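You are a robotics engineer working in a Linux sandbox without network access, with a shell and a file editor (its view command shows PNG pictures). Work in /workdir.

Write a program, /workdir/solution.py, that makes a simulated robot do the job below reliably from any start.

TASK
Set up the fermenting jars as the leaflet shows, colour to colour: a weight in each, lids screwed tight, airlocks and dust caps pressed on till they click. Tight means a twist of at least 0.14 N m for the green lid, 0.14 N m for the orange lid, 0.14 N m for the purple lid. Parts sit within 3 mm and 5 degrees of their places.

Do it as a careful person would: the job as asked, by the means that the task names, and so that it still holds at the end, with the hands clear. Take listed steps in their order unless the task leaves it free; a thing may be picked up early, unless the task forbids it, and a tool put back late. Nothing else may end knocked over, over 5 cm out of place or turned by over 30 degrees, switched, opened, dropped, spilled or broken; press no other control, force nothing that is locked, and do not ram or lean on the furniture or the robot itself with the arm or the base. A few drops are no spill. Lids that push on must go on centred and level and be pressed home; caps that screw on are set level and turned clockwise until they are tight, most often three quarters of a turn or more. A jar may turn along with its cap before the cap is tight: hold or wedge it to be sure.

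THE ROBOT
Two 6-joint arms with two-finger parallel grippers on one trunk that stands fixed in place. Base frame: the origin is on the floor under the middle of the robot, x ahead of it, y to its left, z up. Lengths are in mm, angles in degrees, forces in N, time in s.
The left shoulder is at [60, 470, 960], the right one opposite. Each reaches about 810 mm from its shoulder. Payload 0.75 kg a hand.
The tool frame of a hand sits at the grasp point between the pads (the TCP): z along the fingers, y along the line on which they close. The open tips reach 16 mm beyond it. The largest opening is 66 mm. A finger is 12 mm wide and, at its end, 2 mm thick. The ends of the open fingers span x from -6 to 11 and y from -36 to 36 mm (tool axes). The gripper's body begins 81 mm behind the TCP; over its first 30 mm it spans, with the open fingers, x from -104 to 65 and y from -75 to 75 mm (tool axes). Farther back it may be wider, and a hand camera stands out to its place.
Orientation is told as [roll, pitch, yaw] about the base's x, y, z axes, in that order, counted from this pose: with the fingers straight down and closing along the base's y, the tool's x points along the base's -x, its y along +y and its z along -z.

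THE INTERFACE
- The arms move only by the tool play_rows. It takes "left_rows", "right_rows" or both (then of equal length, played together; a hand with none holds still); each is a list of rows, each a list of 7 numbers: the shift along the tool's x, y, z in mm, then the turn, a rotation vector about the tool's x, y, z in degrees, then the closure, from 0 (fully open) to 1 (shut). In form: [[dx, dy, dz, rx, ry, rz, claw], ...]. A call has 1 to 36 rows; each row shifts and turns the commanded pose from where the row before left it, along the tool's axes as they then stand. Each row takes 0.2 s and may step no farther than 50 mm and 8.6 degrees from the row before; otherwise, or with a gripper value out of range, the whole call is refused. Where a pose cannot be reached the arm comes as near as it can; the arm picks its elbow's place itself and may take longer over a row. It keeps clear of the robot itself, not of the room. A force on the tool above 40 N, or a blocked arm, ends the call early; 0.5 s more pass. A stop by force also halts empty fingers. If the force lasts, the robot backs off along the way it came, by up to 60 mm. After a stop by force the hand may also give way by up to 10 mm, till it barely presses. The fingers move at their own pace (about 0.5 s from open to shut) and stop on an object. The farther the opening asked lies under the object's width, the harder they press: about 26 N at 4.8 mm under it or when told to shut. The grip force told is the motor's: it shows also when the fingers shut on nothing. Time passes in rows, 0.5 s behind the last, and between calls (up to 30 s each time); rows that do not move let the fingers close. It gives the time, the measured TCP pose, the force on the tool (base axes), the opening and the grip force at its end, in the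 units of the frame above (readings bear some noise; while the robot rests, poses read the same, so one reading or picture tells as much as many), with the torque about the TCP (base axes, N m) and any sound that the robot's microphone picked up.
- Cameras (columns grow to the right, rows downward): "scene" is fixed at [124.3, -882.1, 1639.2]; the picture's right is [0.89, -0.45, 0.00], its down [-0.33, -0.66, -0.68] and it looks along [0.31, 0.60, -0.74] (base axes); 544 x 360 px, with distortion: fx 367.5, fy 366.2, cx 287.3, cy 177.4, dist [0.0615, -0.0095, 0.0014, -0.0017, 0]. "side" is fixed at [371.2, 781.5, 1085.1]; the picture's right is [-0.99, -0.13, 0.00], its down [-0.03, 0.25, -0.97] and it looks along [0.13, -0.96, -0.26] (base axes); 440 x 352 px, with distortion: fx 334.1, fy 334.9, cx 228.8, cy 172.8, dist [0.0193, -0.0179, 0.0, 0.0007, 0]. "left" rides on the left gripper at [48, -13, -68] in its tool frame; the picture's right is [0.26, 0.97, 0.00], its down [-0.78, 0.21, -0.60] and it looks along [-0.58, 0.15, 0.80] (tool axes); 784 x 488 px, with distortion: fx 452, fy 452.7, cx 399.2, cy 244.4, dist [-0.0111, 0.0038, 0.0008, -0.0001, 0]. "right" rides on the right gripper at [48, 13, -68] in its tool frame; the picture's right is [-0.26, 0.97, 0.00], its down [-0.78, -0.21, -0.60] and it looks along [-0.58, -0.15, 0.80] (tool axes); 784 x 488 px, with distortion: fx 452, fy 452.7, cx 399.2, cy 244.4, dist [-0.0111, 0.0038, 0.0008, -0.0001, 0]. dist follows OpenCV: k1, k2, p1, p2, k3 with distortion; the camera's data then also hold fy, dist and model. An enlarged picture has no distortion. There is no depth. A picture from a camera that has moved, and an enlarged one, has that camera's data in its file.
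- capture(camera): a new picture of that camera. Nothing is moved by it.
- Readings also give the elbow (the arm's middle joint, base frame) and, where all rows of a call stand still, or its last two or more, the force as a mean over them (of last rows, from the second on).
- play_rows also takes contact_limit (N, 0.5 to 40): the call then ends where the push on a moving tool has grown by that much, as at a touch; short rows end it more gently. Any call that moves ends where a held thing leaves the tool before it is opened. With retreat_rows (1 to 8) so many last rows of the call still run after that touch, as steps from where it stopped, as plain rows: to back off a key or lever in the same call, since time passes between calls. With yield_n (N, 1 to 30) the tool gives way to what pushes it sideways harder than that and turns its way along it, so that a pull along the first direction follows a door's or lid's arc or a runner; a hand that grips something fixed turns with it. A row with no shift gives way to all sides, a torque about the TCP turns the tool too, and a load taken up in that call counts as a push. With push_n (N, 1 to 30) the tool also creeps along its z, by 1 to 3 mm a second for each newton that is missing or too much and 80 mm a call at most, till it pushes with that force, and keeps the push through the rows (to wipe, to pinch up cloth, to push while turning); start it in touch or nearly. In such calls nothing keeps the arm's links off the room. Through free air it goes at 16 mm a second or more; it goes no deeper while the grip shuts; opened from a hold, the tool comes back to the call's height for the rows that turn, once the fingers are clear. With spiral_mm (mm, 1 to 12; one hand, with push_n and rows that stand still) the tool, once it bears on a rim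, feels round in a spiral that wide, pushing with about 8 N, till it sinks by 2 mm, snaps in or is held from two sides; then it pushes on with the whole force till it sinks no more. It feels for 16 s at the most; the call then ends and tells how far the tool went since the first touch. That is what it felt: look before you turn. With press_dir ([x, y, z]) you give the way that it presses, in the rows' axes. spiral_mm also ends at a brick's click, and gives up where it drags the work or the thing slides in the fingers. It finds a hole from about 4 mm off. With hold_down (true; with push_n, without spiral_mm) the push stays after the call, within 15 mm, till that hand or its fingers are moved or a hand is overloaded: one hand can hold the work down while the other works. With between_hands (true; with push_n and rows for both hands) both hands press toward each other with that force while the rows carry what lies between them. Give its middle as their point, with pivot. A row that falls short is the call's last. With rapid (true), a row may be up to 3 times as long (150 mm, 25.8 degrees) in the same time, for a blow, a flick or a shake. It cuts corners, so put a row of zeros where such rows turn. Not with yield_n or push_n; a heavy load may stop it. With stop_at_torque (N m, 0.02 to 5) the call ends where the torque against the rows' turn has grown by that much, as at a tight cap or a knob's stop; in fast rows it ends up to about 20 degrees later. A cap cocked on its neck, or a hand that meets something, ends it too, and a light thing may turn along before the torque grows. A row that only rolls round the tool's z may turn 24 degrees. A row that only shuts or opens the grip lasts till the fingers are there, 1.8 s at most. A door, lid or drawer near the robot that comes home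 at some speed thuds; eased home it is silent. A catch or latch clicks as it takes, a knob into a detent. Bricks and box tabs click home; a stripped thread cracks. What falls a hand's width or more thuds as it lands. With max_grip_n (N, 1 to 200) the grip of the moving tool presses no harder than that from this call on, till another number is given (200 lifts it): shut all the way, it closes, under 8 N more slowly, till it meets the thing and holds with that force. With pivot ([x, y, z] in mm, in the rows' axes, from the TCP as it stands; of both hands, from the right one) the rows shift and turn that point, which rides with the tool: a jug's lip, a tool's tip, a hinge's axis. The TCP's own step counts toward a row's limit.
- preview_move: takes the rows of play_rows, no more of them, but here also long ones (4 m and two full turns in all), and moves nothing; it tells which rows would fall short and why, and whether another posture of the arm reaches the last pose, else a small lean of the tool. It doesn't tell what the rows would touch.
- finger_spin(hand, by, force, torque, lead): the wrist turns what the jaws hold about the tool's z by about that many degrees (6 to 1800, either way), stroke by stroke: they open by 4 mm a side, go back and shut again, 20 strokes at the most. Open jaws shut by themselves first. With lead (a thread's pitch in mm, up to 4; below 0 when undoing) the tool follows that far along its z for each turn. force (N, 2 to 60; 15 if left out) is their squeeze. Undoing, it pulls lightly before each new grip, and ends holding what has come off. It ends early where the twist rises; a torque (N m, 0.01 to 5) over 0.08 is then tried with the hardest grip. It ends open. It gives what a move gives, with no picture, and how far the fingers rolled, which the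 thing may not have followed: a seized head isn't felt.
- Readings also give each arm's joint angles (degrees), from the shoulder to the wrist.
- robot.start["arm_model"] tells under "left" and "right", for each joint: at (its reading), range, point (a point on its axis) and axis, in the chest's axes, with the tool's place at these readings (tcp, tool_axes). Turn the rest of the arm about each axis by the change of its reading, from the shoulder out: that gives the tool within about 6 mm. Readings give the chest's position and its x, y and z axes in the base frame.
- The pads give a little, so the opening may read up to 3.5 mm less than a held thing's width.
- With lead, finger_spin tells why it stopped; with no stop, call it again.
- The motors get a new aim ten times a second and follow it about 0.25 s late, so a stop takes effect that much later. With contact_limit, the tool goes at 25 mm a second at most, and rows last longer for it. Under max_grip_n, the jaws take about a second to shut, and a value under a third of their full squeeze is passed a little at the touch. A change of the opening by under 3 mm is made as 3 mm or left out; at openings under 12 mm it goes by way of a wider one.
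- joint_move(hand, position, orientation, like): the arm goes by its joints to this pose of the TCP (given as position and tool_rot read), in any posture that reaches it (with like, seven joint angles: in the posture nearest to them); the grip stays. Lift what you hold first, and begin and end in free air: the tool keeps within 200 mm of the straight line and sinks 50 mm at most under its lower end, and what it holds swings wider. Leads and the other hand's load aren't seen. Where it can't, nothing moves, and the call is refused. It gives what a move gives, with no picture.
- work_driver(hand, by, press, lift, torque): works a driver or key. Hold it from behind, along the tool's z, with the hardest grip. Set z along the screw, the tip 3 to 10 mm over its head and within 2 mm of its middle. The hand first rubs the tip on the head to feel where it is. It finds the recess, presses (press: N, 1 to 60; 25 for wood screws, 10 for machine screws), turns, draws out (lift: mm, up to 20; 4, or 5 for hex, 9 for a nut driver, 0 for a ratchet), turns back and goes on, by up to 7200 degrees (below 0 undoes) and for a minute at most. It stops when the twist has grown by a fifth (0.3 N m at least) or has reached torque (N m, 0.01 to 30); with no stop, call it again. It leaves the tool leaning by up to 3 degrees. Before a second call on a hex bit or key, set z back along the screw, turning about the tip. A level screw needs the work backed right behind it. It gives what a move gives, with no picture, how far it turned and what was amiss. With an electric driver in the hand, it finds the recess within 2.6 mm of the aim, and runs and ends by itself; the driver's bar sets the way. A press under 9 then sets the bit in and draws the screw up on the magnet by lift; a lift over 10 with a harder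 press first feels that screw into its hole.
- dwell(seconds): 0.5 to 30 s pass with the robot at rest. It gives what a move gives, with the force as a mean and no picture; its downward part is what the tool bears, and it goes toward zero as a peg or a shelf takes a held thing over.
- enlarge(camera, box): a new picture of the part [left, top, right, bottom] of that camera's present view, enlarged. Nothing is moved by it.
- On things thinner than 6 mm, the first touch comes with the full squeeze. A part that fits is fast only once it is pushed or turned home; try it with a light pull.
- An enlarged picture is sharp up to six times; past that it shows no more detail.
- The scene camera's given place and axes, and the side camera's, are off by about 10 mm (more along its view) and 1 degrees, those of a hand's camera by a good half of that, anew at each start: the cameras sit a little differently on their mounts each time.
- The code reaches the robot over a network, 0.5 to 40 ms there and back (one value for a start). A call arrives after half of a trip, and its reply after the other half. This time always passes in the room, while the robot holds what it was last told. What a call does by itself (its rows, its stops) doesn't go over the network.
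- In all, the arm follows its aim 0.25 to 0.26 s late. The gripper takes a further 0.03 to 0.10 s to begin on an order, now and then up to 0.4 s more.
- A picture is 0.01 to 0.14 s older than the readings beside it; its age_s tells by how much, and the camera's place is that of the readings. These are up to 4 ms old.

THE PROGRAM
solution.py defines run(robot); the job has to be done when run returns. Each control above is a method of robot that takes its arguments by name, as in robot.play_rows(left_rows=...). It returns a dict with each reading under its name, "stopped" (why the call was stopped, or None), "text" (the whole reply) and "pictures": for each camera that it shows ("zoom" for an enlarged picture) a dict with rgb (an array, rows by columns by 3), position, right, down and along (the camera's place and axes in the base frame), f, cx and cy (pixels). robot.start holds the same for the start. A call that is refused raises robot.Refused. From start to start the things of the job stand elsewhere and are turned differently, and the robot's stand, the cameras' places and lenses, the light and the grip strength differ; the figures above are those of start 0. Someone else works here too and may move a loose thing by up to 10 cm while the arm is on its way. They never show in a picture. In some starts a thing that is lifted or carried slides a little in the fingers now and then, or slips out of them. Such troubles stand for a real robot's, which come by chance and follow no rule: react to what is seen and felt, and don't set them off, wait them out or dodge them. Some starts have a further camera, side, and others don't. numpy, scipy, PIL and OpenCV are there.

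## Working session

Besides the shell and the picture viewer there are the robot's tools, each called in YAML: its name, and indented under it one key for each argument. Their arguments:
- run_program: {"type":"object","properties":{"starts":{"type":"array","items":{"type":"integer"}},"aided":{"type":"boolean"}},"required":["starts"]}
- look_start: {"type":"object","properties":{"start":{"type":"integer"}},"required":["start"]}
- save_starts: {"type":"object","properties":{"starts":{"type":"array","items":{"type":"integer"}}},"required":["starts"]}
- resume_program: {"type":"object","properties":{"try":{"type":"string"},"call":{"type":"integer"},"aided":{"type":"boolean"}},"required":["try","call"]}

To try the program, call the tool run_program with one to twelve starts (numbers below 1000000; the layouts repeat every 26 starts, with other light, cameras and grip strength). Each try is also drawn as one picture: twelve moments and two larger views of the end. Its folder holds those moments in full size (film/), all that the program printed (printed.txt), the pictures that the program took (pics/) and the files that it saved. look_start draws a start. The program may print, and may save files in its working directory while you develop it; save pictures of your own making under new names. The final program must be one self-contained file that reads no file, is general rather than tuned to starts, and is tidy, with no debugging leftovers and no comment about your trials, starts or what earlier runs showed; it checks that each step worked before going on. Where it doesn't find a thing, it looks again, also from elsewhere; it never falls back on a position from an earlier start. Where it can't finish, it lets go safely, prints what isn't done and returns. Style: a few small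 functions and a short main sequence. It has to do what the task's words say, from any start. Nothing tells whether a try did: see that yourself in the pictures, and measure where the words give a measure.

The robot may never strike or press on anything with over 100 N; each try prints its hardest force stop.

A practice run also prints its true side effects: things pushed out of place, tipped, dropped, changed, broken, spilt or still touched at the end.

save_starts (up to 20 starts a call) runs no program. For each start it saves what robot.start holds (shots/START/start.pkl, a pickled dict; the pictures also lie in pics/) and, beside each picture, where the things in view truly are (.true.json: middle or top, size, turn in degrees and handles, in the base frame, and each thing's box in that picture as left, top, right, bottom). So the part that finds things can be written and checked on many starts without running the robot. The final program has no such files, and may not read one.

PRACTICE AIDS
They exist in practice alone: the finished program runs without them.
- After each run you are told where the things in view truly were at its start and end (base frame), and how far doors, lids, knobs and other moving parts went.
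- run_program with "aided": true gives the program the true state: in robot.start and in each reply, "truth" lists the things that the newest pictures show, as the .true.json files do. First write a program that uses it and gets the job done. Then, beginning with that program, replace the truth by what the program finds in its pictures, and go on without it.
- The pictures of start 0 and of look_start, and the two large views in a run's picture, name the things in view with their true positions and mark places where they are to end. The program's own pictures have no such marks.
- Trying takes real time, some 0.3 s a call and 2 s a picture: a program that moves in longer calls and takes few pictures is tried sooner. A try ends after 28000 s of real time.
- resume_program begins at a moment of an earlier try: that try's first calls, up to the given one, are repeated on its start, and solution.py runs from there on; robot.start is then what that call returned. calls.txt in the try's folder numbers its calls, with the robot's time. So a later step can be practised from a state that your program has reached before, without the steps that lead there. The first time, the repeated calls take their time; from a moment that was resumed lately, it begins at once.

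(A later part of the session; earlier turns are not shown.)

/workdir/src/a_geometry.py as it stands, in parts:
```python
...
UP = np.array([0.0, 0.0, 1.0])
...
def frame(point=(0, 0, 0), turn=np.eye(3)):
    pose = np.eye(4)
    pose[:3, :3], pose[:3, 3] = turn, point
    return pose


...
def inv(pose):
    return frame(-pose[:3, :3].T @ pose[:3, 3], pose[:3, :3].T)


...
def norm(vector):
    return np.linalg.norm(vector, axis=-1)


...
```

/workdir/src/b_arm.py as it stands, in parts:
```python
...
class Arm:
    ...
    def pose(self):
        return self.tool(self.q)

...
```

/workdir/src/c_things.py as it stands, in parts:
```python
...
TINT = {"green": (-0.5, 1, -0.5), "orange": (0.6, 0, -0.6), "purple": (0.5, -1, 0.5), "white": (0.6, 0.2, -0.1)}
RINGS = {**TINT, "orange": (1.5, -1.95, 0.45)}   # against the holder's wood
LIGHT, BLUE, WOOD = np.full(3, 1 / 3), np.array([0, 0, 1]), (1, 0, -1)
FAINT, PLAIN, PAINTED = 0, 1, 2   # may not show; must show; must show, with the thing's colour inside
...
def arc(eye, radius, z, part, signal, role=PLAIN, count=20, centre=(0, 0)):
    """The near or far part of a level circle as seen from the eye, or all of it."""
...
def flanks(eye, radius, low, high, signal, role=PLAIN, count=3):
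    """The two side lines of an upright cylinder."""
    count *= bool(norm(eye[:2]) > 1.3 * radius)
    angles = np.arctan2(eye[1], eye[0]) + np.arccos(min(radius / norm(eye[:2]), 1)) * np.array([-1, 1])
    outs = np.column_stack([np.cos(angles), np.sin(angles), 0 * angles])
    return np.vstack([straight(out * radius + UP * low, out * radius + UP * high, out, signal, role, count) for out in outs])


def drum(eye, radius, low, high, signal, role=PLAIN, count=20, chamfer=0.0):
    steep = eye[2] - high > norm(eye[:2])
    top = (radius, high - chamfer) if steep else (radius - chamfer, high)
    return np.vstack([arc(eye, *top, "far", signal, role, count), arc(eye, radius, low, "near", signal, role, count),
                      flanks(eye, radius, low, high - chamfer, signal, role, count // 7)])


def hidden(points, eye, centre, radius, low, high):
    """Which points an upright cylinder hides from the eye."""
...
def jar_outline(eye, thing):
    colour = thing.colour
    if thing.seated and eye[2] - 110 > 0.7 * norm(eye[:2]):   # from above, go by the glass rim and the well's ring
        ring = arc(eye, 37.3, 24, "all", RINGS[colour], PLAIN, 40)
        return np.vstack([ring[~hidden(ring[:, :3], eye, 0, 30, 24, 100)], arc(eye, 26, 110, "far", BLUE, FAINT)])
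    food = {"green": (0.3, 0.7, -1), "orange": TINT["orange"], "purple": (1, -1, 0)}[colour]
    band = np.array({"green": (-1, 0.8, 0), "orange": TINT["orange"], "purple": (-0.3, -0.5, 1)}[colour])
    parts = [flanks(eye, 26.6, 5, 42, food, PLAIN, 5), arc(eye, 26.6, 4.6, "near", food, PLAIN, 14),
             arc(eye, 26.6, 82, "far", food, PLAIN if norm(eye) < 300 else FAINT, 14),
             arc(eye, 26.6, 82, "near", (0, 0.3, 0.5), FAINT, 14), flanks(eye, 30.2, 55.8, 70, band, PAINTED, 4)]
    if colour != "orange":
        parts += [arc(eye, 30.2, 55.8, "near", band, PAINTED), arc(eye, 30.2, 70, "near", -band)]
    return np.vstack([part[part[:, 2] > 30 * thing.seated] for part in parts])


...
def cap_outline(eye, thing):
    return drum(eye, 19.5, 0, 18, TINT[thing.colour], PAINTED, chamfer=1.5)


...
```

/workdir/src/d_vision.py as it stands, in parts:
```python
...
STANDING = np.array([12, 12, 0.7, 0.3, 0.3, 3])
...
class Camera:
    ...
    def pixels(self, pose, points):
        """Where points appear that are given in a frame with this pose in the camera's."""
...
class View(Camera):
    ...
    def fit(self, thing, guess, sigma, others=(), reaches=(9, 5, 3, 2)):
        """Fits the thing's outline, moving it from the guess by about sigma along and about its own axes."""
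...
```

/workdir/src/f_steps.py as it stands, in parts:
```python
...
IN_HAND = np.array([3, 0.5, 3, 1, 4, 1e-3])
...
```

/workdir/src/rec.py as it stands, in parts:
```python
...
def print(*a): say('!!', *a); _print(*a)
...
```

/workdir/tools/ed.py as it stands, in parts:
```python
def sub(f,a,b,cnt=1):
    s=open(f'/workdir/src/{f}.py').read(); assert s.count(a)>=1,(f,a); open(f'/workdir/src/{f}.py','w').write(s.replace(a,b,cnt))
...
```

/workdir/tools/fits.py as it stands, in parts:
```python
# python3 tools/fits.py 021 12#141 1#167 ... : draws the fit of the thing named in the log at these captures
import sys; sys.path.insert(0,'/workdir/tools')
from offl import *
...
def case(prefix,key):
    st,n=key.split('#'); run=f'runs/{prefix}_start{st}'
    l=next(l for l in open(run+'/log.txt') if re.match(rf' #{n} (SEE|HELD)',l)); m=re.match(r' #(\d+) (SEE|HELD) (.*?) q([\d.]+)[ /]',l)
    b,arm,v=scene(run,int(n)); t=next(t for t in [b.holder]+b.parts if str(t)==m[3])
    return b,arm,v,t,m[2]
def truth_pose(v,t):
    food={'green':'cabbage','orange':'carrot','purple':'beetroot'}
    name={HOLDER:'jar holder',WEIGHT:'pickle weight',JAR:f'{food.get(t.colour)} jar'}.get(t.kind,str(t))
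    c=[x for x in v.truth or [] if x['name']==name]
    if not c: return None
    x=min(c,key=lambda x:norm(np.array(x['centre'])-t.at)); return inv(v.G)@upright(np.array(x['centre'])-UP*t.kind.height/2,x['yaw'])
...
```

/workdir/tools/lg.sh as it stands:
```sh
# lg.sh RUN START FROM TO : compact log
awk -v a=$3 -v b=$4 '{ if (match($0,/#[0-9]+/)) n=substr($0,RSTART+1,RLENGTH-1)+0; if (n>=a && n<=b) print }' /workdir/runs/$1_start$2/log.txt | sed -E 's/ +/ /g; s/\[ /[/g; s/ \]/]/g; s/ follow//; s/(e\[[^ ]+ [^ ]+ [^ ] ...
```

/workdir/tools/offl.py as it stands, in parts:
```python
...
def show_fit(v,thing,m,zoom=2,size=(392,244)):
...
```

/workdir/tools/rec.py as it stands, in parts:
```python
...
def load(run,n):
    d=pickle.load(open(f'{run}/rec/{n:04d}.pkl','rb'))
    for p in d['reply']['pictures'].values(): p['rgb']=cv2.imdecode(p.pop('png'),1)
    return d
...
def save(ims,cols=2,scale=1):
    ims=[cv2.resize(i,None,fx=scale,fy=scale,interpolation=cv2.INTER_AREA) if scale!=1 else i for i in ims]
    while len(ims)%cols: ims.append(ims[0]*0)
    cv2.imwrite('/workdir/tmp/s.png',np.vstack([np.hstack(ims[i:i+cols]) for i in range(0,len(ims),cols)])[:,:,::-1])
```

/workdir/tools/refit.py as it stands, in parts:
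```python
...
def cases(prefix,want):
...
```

```bash
cd /workdir && bash tools/lg.sh 023 29 150 172 220; echo; bash tools/lg.sh 023 44 166 180 220; cat runs/023_start44/printed.txt | head; python3 - <<'E'
import pickle
for run,n in (('023_start29',157),('023_start44',173),('024_start74',155)):
    c=pickle.load(open(f'/workdir/runs/{run}/rec/{n:04d}.pkl','rb')); print(c['reply']['text'][:200].replace('\n',' | '), c['reply']['stopped'], len(c['args']['left_rows'])); print([l for l in c['reply']['text'].split('\n') if not l.startswith(('left','right','chest'))])
E
```

```text
 #150 286s l p[607 242.7 895.9] e[-0.1 -0.7 0.9] n19 F0 Mz0.14 g66.0 
 #152 SEE orange jar q0.97 at[674.1 175.8 740.6] d[0.6 0.4 0.8] ERR[0.7 0.7 0.6] 
 #153 289s l p[644.2 206.6 879.7] e[0.3 -0.5 -1.1] n5 F0 Mz-0.01 g66.0 
 #155 293s l p[671.2 180.6 827.8] e[1 0.6 1.] n12 F2 Mz-0.06 g66.0 
 #156 294s l grip p[671.5 179.9 828.] F2 Mz0.01 g59.3 
 #157 296s l p[675.5 177.7 882.7] e[5.3 -2.3 15.9] n7 F2 Mz0.04 g0.0 stopped in row 7 (left hand): the held thing left the tool; the commanded pose is now the measured one ['stopped in row 7 (left hand): the held thing l
!! fit_one: the left arm was stopped: stopped in row 7 (left hand): the held thing left the tool; the commanded pose is now the measured one
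 #158 299s l p[674.8 177.6 937.] e[-0.7 -0.1 -5.7] n5 F-3 Mz-0.01 g66.0 
 #160 304s l p[324.8 9.3 861.1] e[0.6 0.1 0.2] n18 F-3 Mz-0.01 g66.0 
 #162 SEE holder q0.98 at[371.5 -73.3 738.8] d[0 0 0.] ERR[1.7 1.1 -1.2] yaw0.2 
 #163 310s l p[616 240.8 895.9] e[0.7 -0.1 0.7] n19 F0 Mz-0.04 g66.0 
 #165 SEE orange jar q1.00 at[673.7 173.3 740.9] d[-8.2 0.2 0.9] ERR[0.3 0.1 0.9] 
 #166 312s l p[606.7 242 894.7] e[-0.7 0.6 -1.3] n1 F-2 Mz0.01 g66.0 
 #168 SEE orange jar q1.00 at[673.3 173.6 741.1] d[-0.3 0.4 0.3] ERR[-0.1 0.5 1.1] 
 #169 315s l p[643.4 203.8 881.2] e[0.4 -1.1 -0.1] n5 F0 Mz-0.01 g66.0 
 #171 319s l p[669.3 177.9 828.3] e[0 0.2 1.] n12 F3 Mz-0.04 g66.0 
 #172 321s l grip p[669.6 177.8 828.4] F2 Mz-0.03 g59.0 

 #167 SEE orange jar q1.00 at[685.8 193.2 739.4] d[0.4 0.2 -0.4] ERR[-0.4 -0.3 -0.6] 
 #168 306s l p[645.8 211.9 879.9] e[-0.4 0.8 0.3] n5 F1 Mz-0.02 g66.0 
 #170 310s l p[680.7 195.9 826.3] e[-0.1 0.2 0.7] n12 F1 Mz0.05 g66.0 
 #171 312s l grip p[681.8 195.7 826.6] F2 Mz-0.07 g59.2 
 #172 314s l p[681.7 195.6 869.7] e[1 -0.1 4.1] n7 F-8 Mz-0.12 g59.2 
 #173 316s l p[678.9 188.4 905.6] e[310.6 259.2 30.7] n17 F-1 Mz-0.11 g0.0 stopped in row 4 (left hand): the held thing left the tool; the commanded pose is now the measured one ['stopped in row 4 (left hand): the held t
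!! fit_one: the left arm was stopped: stopped in row 4 (left hand): the held thing left the tool; the commanded pose is now the measured one
 #174 318s l p[680.8 190.6 964.5] e[1.9 2.3 -1.1] n5 F-5 Mz-0.03 g66.0 
 #176 323s l p[324.4 6 863.5] e[0.3 -0.7 0.7] n18 F-3 Mz-0.02 g66.0 
 #178 SEE holder q1.00 at[370.9 -75.8 740.4] d[-0.3 0 -0.3] ERR[0.2 -0.9 0.4] yaw-0.6 
 #179 328s l p[599 225.7 895.4] e[0.4 0.8 0.3] n15 F0 Mz-0.08 g66.0 
fit_one: the left arm was stopped: stopped in row 4 (left hand): the held thing left the tool; the commanded pose is now the measured one
fit_one: the orange jar is nowhere to be seen
fit_one: the orange jar is nowhere to be seen
fit_one: the orange jar is nowhere to be seen
Not done: orange jar, green jar, weight for the green jar, weight for the orange jar, weight for the purple jar, green lid, orange lid, purple lid, green airlock, orange airlock, purple airlock, purple dust cap, orange dust cap, green dust cap, holder back in its place
time: 296.3 | left_position: [681.1, 177.9, 885.9] | left_tool_rot: [2.3, -38.4, -46.2] | left_contact_force: [5.3, -2.3, 1.6] | left_moment: [-0.02, 0.17, 0.04] | left_finger_gap: 0.0 | left_grasp_force: 25.4 | le stopped in row 7 (left hand): the held thing left the tool; the commanded pose is now the measured one 9
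['time: 296.3', 'stopped in row 7 (left hand): the held thing left the tool; the commanded pose is now the measured one']
time: 315.6 | left_position: [679.4, 188.6, 908.0] | left_tool_rot: [2.2, -37.1, -28.0] | left_contact_force: [-5.6, 2.8, -1.0] | left_moment: [-0.04, -0.11, -0.11] | left_finger_gap: 0.0 | left_grasp_force: 20.3 stopped in row 4 (left hand): the held thing left the tool; the commanded pose is now the measured one 19
['time: 315.6', 'stopped in row 4 (left hand): the held thing left the tool; the commanded pose is now the measured one']
time: 293.5 | left_position: [539.3, 173.1, 872.0] | left_tool_rot: [-2.1, -36.5, -50.3] | left_contact_force: [1.8, -1.9, -7.8] | left_mean force: [1.26, -1.14, -8.9] | left_moment: [0.03, -0.08, -0.01] | left_f None 9
['time: 293.5']
```

```bash
cd /workdir && cat > tools/wts.py <<'E'
import sys,glob,pickle,numpy as np,re
np.set_printoptions(precision=1,suppress=True,linewidth=200)
A=[]
for run in sorted(glob.glob(f'/workdir/runs/{sys.argv[1]}*')):
    seq={}
    for f in sorted(glob.glob(run+'/rec/0*.pkl')):
        r=pickle.load(open(f,'rb'))['reply']; T=r.get('truth') or []
        for j in T:
            if j['name'].endswith(' jar'):
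                for w in T:
                    d=np.array(w['centre'])-j['centre']
                    if w['name']=='pickle weight' and np.linalg.norm(d[:2])<10 and d[2]<42: seq.setdefault(j['name'],[]).append((int(f[-8:-4]),d[:2]))
    print(run.split('/')[-1],' | '.join(f"{k[:4]} #{v[0][0]} first{v[0][1]} early{np.mean([x[1] for x in v[3:60]],0)} late{np.mean([x[1] for x in v[-100:]],0)}" for k,v in seq.items()))
    A+=[np.mean([x[1] for x in v[3:60]],0) for v in seq.values()]
A=np.array(A); print(A.mean(0),A.std(0),np.sort(np.linalg.norm(A,axis=1))[-10:])
E
python3 tools/wts.py '02[34]' | sed -E 's/ +/ /g; s/\[ /[/g'; bash tools/lg.sh 024 76 218 240 150
```

```text
023_start1 cabb #222 first[0. -2.] early[0. -1.] late[0. -1.] | carr #244 first[0. -2.] early[0. -2.] late[-3. -2.] | beet #263 first[1. -1.] early[1. -1.] late[-1. 0.]
023_start12 cabb #186 first[0. -1.] early[0. -1.7] late[1. -1.] | carr #206 first[2. 0.] early[2. 0.] late[0.2 -1.2] | beet #229 first[1. 0.] early[1. 1.] late[0.8 -1. ]
023_start21 cabb #185 first[-1. -2.] early[-1. -2.] late[-2. -1.] | carr #204 first[1. -1.] early[1. -2.] late[-1. -2.] | beet #223 first[0. 0.] early[0. 0.] late[0. 0.]
023_start29 cabb #228 first[0. -2.] early[0. -2.] late[-1.7 -3. ] | carr #252 first[0. -1.] early[0. -1.] late[-0.1 -1. ] | beet #273 first[0. -1.] early[0. -1.] late[-1. -1.]
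023_start33 cabb #228 first[-2. -2.] early[-2. -3.] late[-2. 2.] | carr #247 first[2. 0.] early[1. -1.] late[1. -1.] | beet #267 first[0. 0.] early[0.7 0. ] late[0. 1.]
023_start44 
023_start50 cabb #220 first[-1. -2.] early[-1. -2.] late[-2. -1.] | carr #243 first[1. -1.] early[0. -1.] late[0. -1.] | beet #266 first[2. 0.] early[2.6 1. ] late[0. -2.]
023_start6 cabb #208 first[1. -2.] early[0. -3.] late[-2. -2.] | carr #229 first[1. 0.] early[0.7 0. ] late[-2. 0.] | beet #248 first[1. -1.] early[1. -1.] late[0. 0.]
024_start55 cabb #212 first[-1. -2.] early[0. -3.] late[-3. -1.] | carr #234 first[-1. -2.] early[0. -1.1] late[-1. 1.2] | beet #256 first[0. -1.] early[0. 0.] late[0. 0.7]
024_start57 cabb #192 first[1. -1.] early[2. 0.] late[0.9 -1. ] | carr #215 first[2. -1.] early[2. -1.] late[1. -1.6] | beet #234 first[0. 0.] early[0. 0.9] late[0.8 0.9]
024_start60 
024_start61 cabb #189 first[-1. -2.] early[-1. -2.] late[-2.4 -0.7] | carr #208 first[1. -1.] early[0. -2.] late[-1. 1.] | beet #228 first[0. 2.] early[0. 1.8] late[0.5 0.2]
024_start63 cabb #216 first[2. -1.] early[2. 0.] late[0.3 -1.8] | carr #237 first[1. -1.] early[2. 0.4] late[1.7 -1.5] | beet #256 first[0. 0.] early[1. 1.] late[-0.2 1. ]
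024_start65 cabb #221 first[0. -2.] early[0. -3.] late[-2.1 -0.3] | carr #240 first[1. -1.] early[1. -0.9] late[0.2 -0. ] | beet #259 first[1. -1.] early[1. -1.] late[0.2 -1.6]
024_start67 cabb #208 first[-1. -3.] early[-1. -2.] late[-2.3 -1.5] | carr #229 first[0. -2.] early[0. -2.] late[-1.8 -1.8] | beet #248 first[0. -1.] early[1. 0.] late[1.4 -0.3]
024_start69 cabb #216 first[-1. 1.] early[0. 1.] late[-0.3 1. ] | carr #235 first[0. -1.] early[0. -1.] late[-0.5 -0.7] | beet #259 first[1. 0.] early[1. -0.5] late[1. -0.6]
024_start71 cabb #195 first[-1. -3.] early[0. -3.] late[-1.2 -1.8] | carr #217 first[0. -2.] early[-1. -2.] late[-1.5 -0.2] | beet #236 first[1. -2.] early[1. -1.7] late[0.1 0.6]
024_start72 cabb #203 first[1. -1.] early[2. 0.] late[-0.1 -1.9] | carr #222 first[2. -1.] early[1. -0.9] late[0.2 -1. ] | beet #241 first[0. -1.] early[-1. -0.6] late[0.3 0.6]
024_start74 cabb #389 first[0. -1.] early[0. -2.] late[-1. -0.5] | carr #411 first[1. -1.] early[1. 0.] late[1.1 -0.7] | beet #430 first[1. -1.] early[2. -0.8] late[-0.2 -1.6]
024_start76 cabb #243 first[-1. -3.] early[-1. -3.] late[-2.9 -0.6] | carr #262 first[0. -3.] early[0. -2.] late[-1.4 -1.8] | beet #281 first[2. 0.] early[2. 0.] late[0.1 -1. ]
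[0.4 -1. ] [1. 1.2] [2.2 2.2 2.2 2.8 3. 3. 3. 3. 3.2 3.6]
 #218 386s l p[368.8 25.1 859.4] e[0.5 0.9 -1.2] n2 F0 Mz-0.1 g59.3 
 #219 388s l p[369 24.7 847.1] e[0.7 0.5 -0.5] n4 F0 Mz-0.03 g59.3 
 #220 390s l p[368 24.5 832.9] e[-1 -0.2 0.3] n4 f[0 0 -1.] F6 Mz0.02 g59.3 
 #221 391s l p[367.9 24.5 833.1] e[-0.1 0 0.2] n1 F-1 Mz0.1 g59.3 
 #222 392s l grip p[367.6 24.3 833.4] F1 Mz0.01 g66.0 
 #223 394s l p[364.7 61.8 886.] e[-0.2 -0.4 -1.4] n8 F-4 Mz0.02 g66.0 
 #224 396s l p[365.4 66.1 874.1] e[0.5 0.5 -0.4] n3 F3 Mz-0.03 g66.0 
 #226 SEE green jar q0.87 at[368.4 19.6 746.3] d[0.3 -0.1 0.3] ERR[0.8 -1.1 0.3] 
== fit_one weight call 226 t397 real743
 #227 401s l p[299.4 329.2 1019.8] e[-0.6 -0.8 -0.2] n14 F1 Mz-0.02 g66.0 
 #229 407s r p[354.1 -0.1 939.5] e[-1 1.5 0.2] n22 F-3 Mz0.02 g66.0 
 #231 SEE green jar q1.00 at[368.7 19.6 746.] d[0.3 0 -0.3] ERR[1.2 -1.1 -0.] 
 #232 413s r p[464.3 -282.9 799.3] e[1.1 0.4 1.2] n16 F3 Mz0.0 g23.5 
 #234 SEE weight for the green jar q0.93 at[463.3 -283.5 740.7] d[0.1 -0.2 0.6] ERR[0.1 -0.1 0.7] 
 #235 415s r p[463.2 -284 769.7] e[-0.1 -0.4 0.1] n5 F3 Mz0.05 g23.5 
 #236 417s r grip p[463.3 -284.3 769.7] F5 Mz0.03 g13.4 
 #237 419s r p[464.2 -283.5 809.7] e[0.9 0 0.1] n7 F-4 Mz0.03 g13.4 
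 #238 425s r p[367.6 20.3 901.8] e[-1.1 0.8 -1.2] n22 F1 Mz-0.08 g13.4 
 #240 HELD weight for the green jar q0.88/0.83/0.50 d[1.6 1.9 0.3 4.7 -3.8 -0.] ERR[1 1 0.1] | target ERR[1.2 -1.1 -0.]
```

```bash
cd /workdir && grep -n 'SEE\|HELD' runs/024_start76/log.txt | sed -n 22,32p | sed -E 's/ +/ /g' | cut -c1-170;  rm -f tmp/s.png && python3 - <<'E'
import sys; sys.path.insert(0,'tools')
from fits import *
ims=[]
for key in ('76#231','76#240','76#247','76#288'):
    b,arm,v,t,how=case('024',key)
    m=v.fit(t,t.pose,IN_HAND,reaches=(12,8,5,3,2)) if how=='HELD' else v.fit(t,t.pose,STANDING,b.known)
    ims.append(show_fit(v,t,m,size=(784,488)) if key!='76#240' else v.raw)
save(ims,2)
E
```

```text
178: #226 SEE green jar q0.87 at[368.4 19.6 746.3] d[ 0.3 -0.1 0.3] ERR[ 0.8 -1.1 0.3] tilt0 
182: #231 SEE green jar q1.00 at[368.7 19.6 746. ] d[ 0.3 -0. -0.3] ERR[ 1.2 -1.1 -0. ] tilt0 
184: #234 SEE weight for the green jar q0.93 at[ 463.3 -283.5 740.7] d[ 0.1 -0.2 0.6] ERR[ 0.1 -0.1 0.7] tilt0 
189: #240 HELD weight for the green jar q0.88/0.83/0.50 d[ 1.6 1.9 0.3 4.7 -3.8 -0. ] ERR[1. 1. 0.1] tilt0 | target ERR[ 1.2 -1.1 -0. ] tilt0
196: #247 SEE weight for the green jar q1.00 at[366.2 17.5 828.9] d[-1.6 -1.7 0.9] ERR[-0.3 -0.2 0.9] tilt0 
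199: #250 SEE orange jar q1.00 at[368. -75.7 746.4] d[ 0.1 -2.7 0.2] ERR[ 0.6 -1.4 0.4] tilt0 
201: #253 SEE weight for the orange jar q1.00 at[460.7 -88.2 740.6] d[-0.8 0.4 0.6] ERR[-0.7 0.2 0.6] tilt0 
206: #259 HELD weight for the orange jar q1.00/1.00/0.43 d[ 0.7 0.6 0.2 1.7 -1.8 0. ] ERR[-0.4 0.3 0.6] tilt0 | target ERR[ 0.6 -1.4 0.4] tilt0
213: #266 SEE weight for the orange jar q1.00 at[366.9 -77.4 828.8] d[-0.4 -0.7 0.8] ERR[-0.5 -0.1 0.8] tilt0 
216: #269 SEE purple jar q0.98 at[ 368.4 -170.7 745.4] d[ 0.4 -2.7 0.2] ERR[ 1.1 -1.5 -0.6] tilt0 
218: #272 SEE weight for the purple jar q1.00 at[ 458.7 -169.6 740.5] d[-0.5 0.6 0.5] ERR[-0.6 0.7 0.5] tilt0 
```

View /workdir/tmp/s.png

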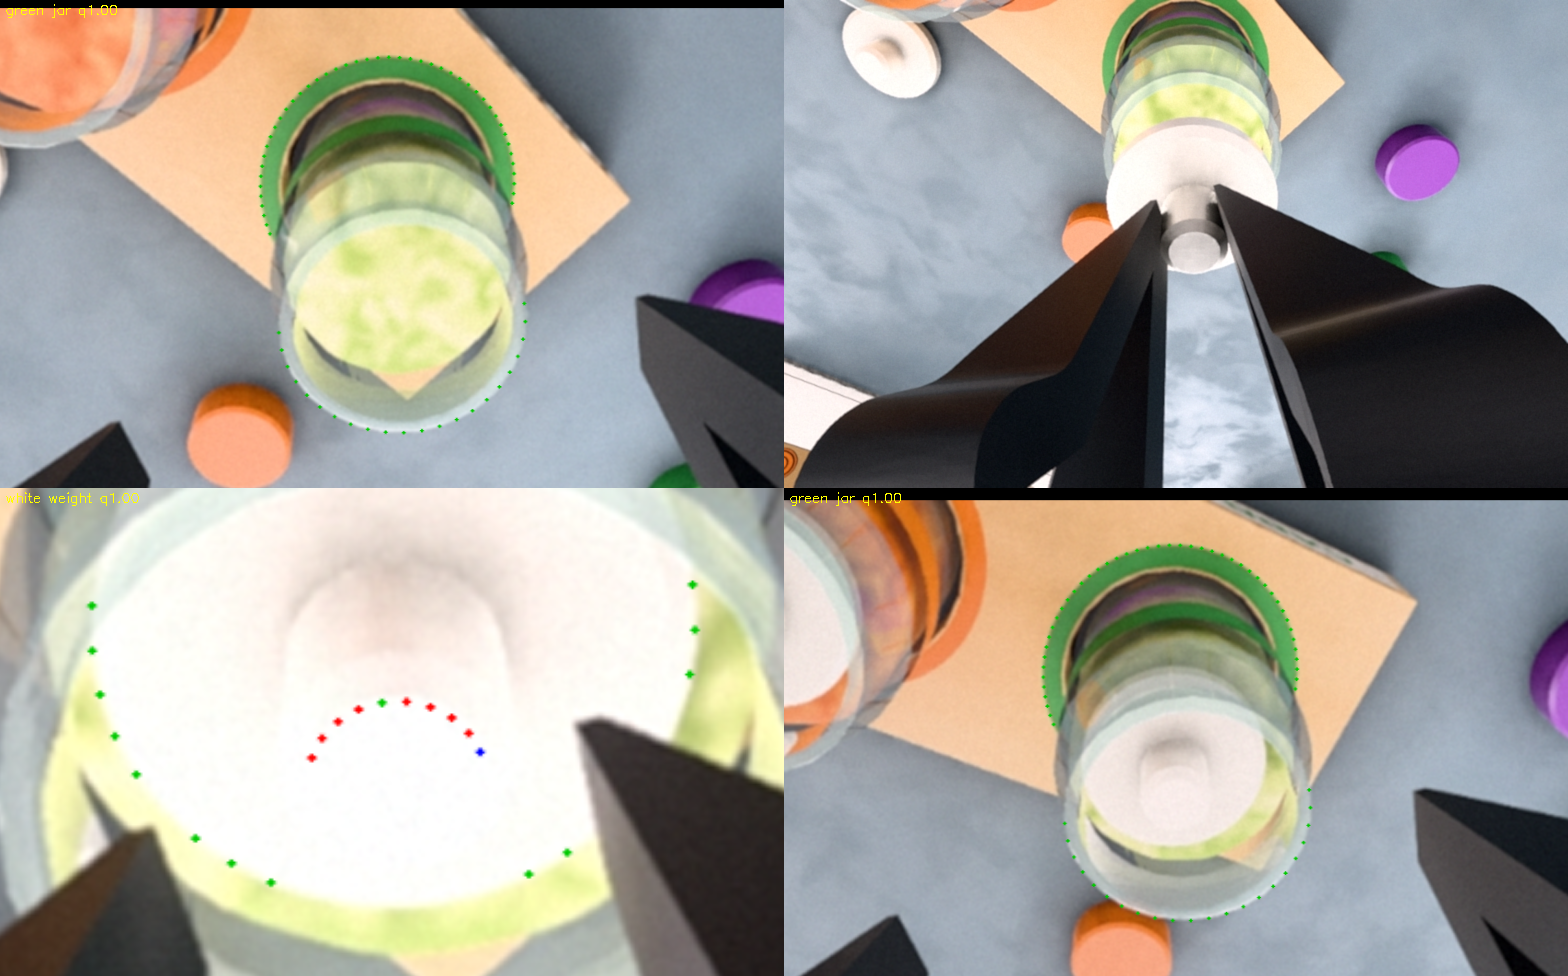

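```bash
cd /workdir && rm -f tmp/s.png && python3 - <<'E'
import sys; sys.path.insert(0,'tools')
from refit import *
ims=[]
cs=[c for c in cases('024','weight held')]
for cat,pre,key in cs[::6][:8]:
    b,arm,v,t,how=case(pre,key)
    m=v.fit(t,t.pose,IN_HAND,reaches=(12,8,5,3,2))
    c=np.int32(v.pixels(inv(v.pose),t.at+UP*12)); im=v.raw[max(c[1]-95,0):c[1]+95,c[0]-100:c[0]+100]
    im=cv2.resize(im,(400,380),interpolation=cv2.INTER_CUBIC); cv2.putText(im,key+f' q{m.quality:.2f} t{np.degrees(np.arccos(m.pose[2,2])):.0f}',(5,14),0,0.5,(255,0,0),1); ims.append(im)
save(ims,4)
E
python3 tools/refit.py 024 'weight|jar fitted (w|l)'
```

```text
weight table  47 q med 0.96 vis 0.87 tilt 0.1 mean [0.1 0.2 0.3] rms [0.7 0.6 0.4] | BAD: 61#218w:0.74 72#213w:0.04/6mm 72#232w:0.74
weight held  47 q med 1.00 vis 0.63 tilt 1.6 mean [0.2 0.1 0.5] rms [0.5 0.6 0.8] | BAD: 55#209w:0.24/6mm 61#63w:0.64/2mm 63#212w:0.67/3mm 69#213w:0.62/6mm
jar fitted weight 33 q med 0.98 vis 1.00 tilt 0.7 mean [ 0.3 -0.5  0.1] rms [0.5 0.8 0.3] | BAD: 
weight fitted weight 35 q med 1.00 vis 0.83 tilt 0.1 mean [-0.1  0.1  0.4] rms [0.4 0.4 0.5] | BAD: 55#216w:0.60 57#198w:0.50/3mm 63#260w:0.27/6mm 65#225w:0.70 69#244w:0.29/4mm
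jar fitted lid 33 q med 1.00 vis 1.00 tilt 0.6 mean [ 0.4 -0.3  0.1] rms [0.6 0.7 0.3] | BAD: 
```

View /workdir/tmp/s.png

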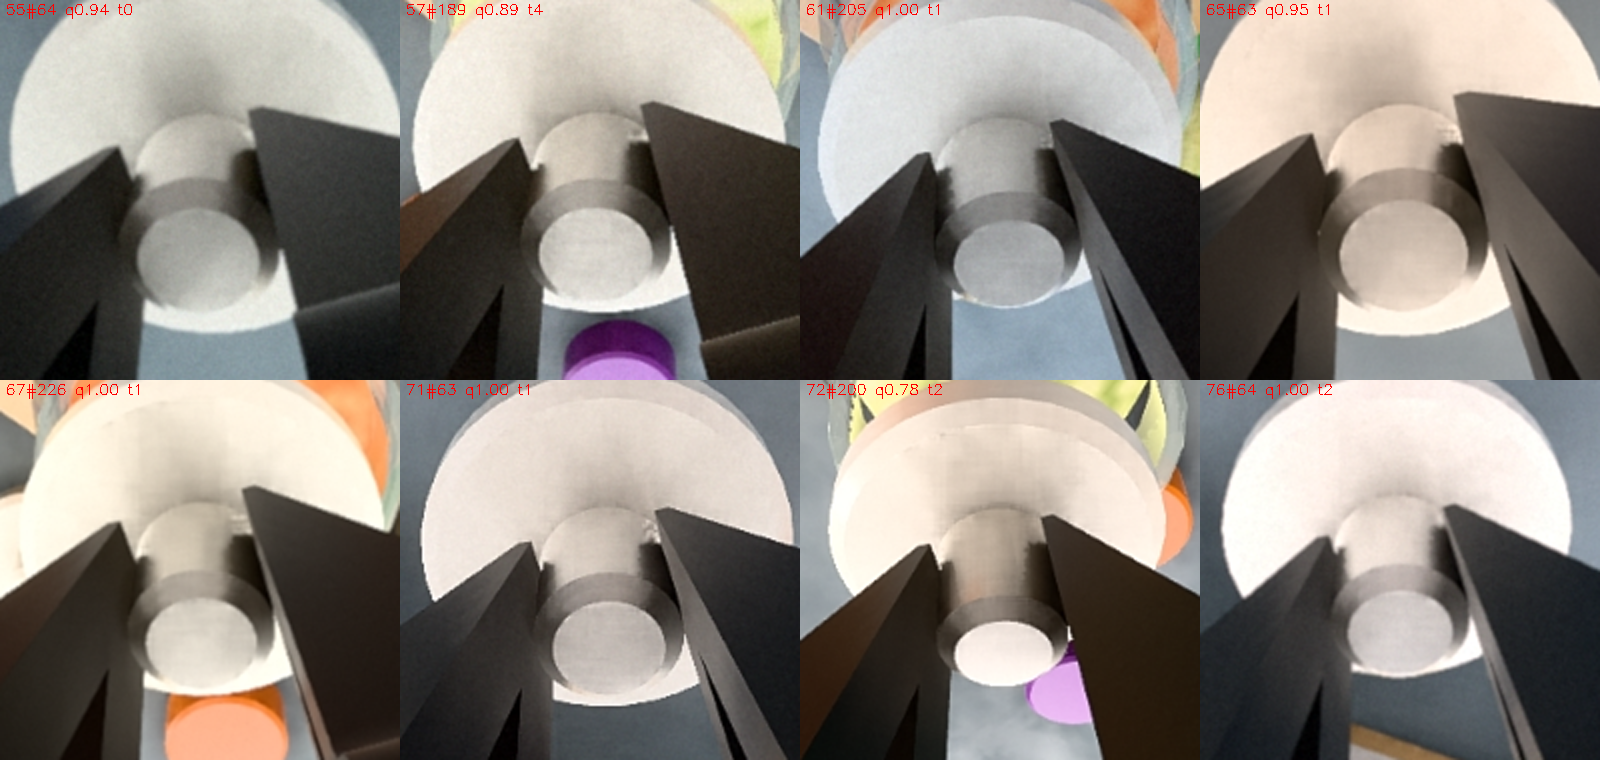

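```bash
cd /workdir && cat tools/ed.py && python3 - <<'E'
import sys; sys.path.insert(0,'tools')
from ed import *
sub(C,'''def drum(eye, radius, low, high, signal, role=PLAIN, count=20, chamfer=0.0):
    steep = eye[2] - high > norm(eye[:2])
    top = (radius, high - chamfer) if steep else (radius - chamfer, high)
    return np.vstack([arc(eye, *top, "far", signal, role, count), arc(eye, radius, low, "near", signal, role, count),
                      flanks(eye, radius, low, high - chamfer, signal, role, count // 7)])
''','''def drum(eye, radius, low, high, signal, role=PLAIN, count=20, chamfer=0.0):
    """A solid cylinder. Seen from close by at a flat angle, its top may glare."""
    steep = eye[2] - high > norm(eye[:2])
    top = (radius, high - chamfer) if steep else (radius - chamfer, high)
    return np.vstack([arc(eye, *top, "far", signal, role if steep or norm(eye) > 200 else FAINT, count),
                      arc(eye, radius, low, "near", signal, role, count),
                      flanks(eye, radius, low, high - chamfer, signal, role, count // 7)])
''')
sub(C,'''    if thing.seated and eye[2] - 110 > 0.7 * norm(eye[:2]):   # from above, go by the glass rim and the well's ring
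        ring = arc(eye, 37.3, 24, "all", RINGS[colour], PLAIN, 40)
        return np.vstack([ring[~hidden(ring[:, :3], eye, 0, 30, 24, 100)], arc(eye, 26, 110, "far", BLUE, FAINT)])
''','''    if thing.seated and eye[2] - 110 > 0.7 * norm(eye[:2]):   # from above, go by the glass rim
        return np.vstack([arc(eye, 26, 110, "all", BLUE, PLAIN), arc(eye, 23, 110, "near", (1, 0, -1), PLAIN)])
''')
sub(C,'''    return drum(eye, 19.5, 0, 18, TINT[thing.colour], PAINTED, chamfer=1.5)
''','''    return np.vstack([drum(eye, 19.5, 0, 18, TINT[thing.colour], PAINTED, chamfer=1.5), arc(eye, 18, 18, "near", LIGHT, FAINT)])
''')
E
time python3 tools/refit.py '02[34]' 'jar fitted (w|l)|lid (held|fitted)|cap held'
```

```text
def sub(f,a,b,cnt=1):
    s=open(f'/workdir/src/{f}.py').read(); assert s.count(a)>=1,(f,a); open(f'/workdir/src/{f}.py','w').write(s.replace(a,b,cnt))
def between(f,a,b,new):
    s=open(f'/workdir/src/{f}.py').read(); i=s.index(a); j=s.index(b,i) if b else len(s); open(f'/workdir/src/{f}.py','w').write(s[:i]+new+s[j:])
A,B,C,D,E,F,G='a_geometry b_arm c_things d_vision e_bench f_steps g_main'.split()
lid held  62 q med 0.98 vis 0.87 tilt 0.3 mean [0.  0.  0.1] rms [0.5 0.5 0.5] | BAD: 
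jar fitted weight 54 q med 0.96 vis 1.00 tilt 0.1 mean [-0.3 -0.2  0.5] rms [0.5 0.5 0.6] | BAD: 65#209g:0.27/8mm
jar fitted lid 54 q med 0.96 vis 1.00 tilt 0.1 mean [-0.3 -0.3  0.6] rms [0.5 0.5 0.6] | BAD: 61#381p:0.24/3mm 67#315o:0.72 72#306o:0.34
lid fitted lid 54 q med 1.00 vis 1.00 tilt 0.0 mean [-0.2 -0.5  0.1] rms [0.4 0.8 0.3] | BAD: 
lid fitted airlock 71 q med 1.00 vis 0.83 tilt 0.1 mean [-0.3 -0.   0.3] rms [0.7 0.4 0.5] | BAD: 71#464p:0.63 71#499p:0.63
cap held  91 q med 1.00 vis 0.83 tilt 0.4 mean [ 0.4 -0.2 -0.5] rms [1.  0.7 0.8] | BAD: 21#484p:1.00/3mm 55#97o:0.45/4mm 55#517p:1.00/3mm 55#603o:1.00/2mm 55#632o:1.00/2mm 55#713o:1.00/2mm 55#831o:1.00/2mm 61#517p:1.00/3mm 69#517p:1.00/2mm
real	1m16.388s
user	1m13.751s
sys	0m1.976s
```

```bash
cd /workdir && cat > tools/f2.py <<'E'
# like fits.py, with run prefixes: 024:55#530
import sys; sys.path.insert(0,'/workdir/tools')
from fits import *
ims=[]
for key in sys.argv[1:]:
    pre,k=key.split(':') if ':' in key else ('024' if int(key.split('#')[0])>54 else '023',key)
    full=k.endswith('f'); b,arm,v,t,how=case(pre,k.rstrip('f'))
    P=truth_pose(v,t); g=t.pose if how=='HELD' or P is None else frame(P[:3,3],t.pose[:3,:3])
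    m=v.fit(t,g,IN_HAND,reaches=(12,8,5,3,2)) if how=='HELD' else v.fit(t,g,STANDING,b.known)
    im=cv2.resize(v.raw,(392,244),interpolation=cv2.INTER_AREA) if full else show_fit(v,t,m); cv2.putText(im,key,(290,14),0,0.45,(255,255,0),1); ims.append(im)
save(ims,4)
E
rm -f tmp/s.png; python3 tools/f2.py 65#209 61#381 67#315 72#306 71#464 55#97 76#250 76#269
```

```text
(no output)
```

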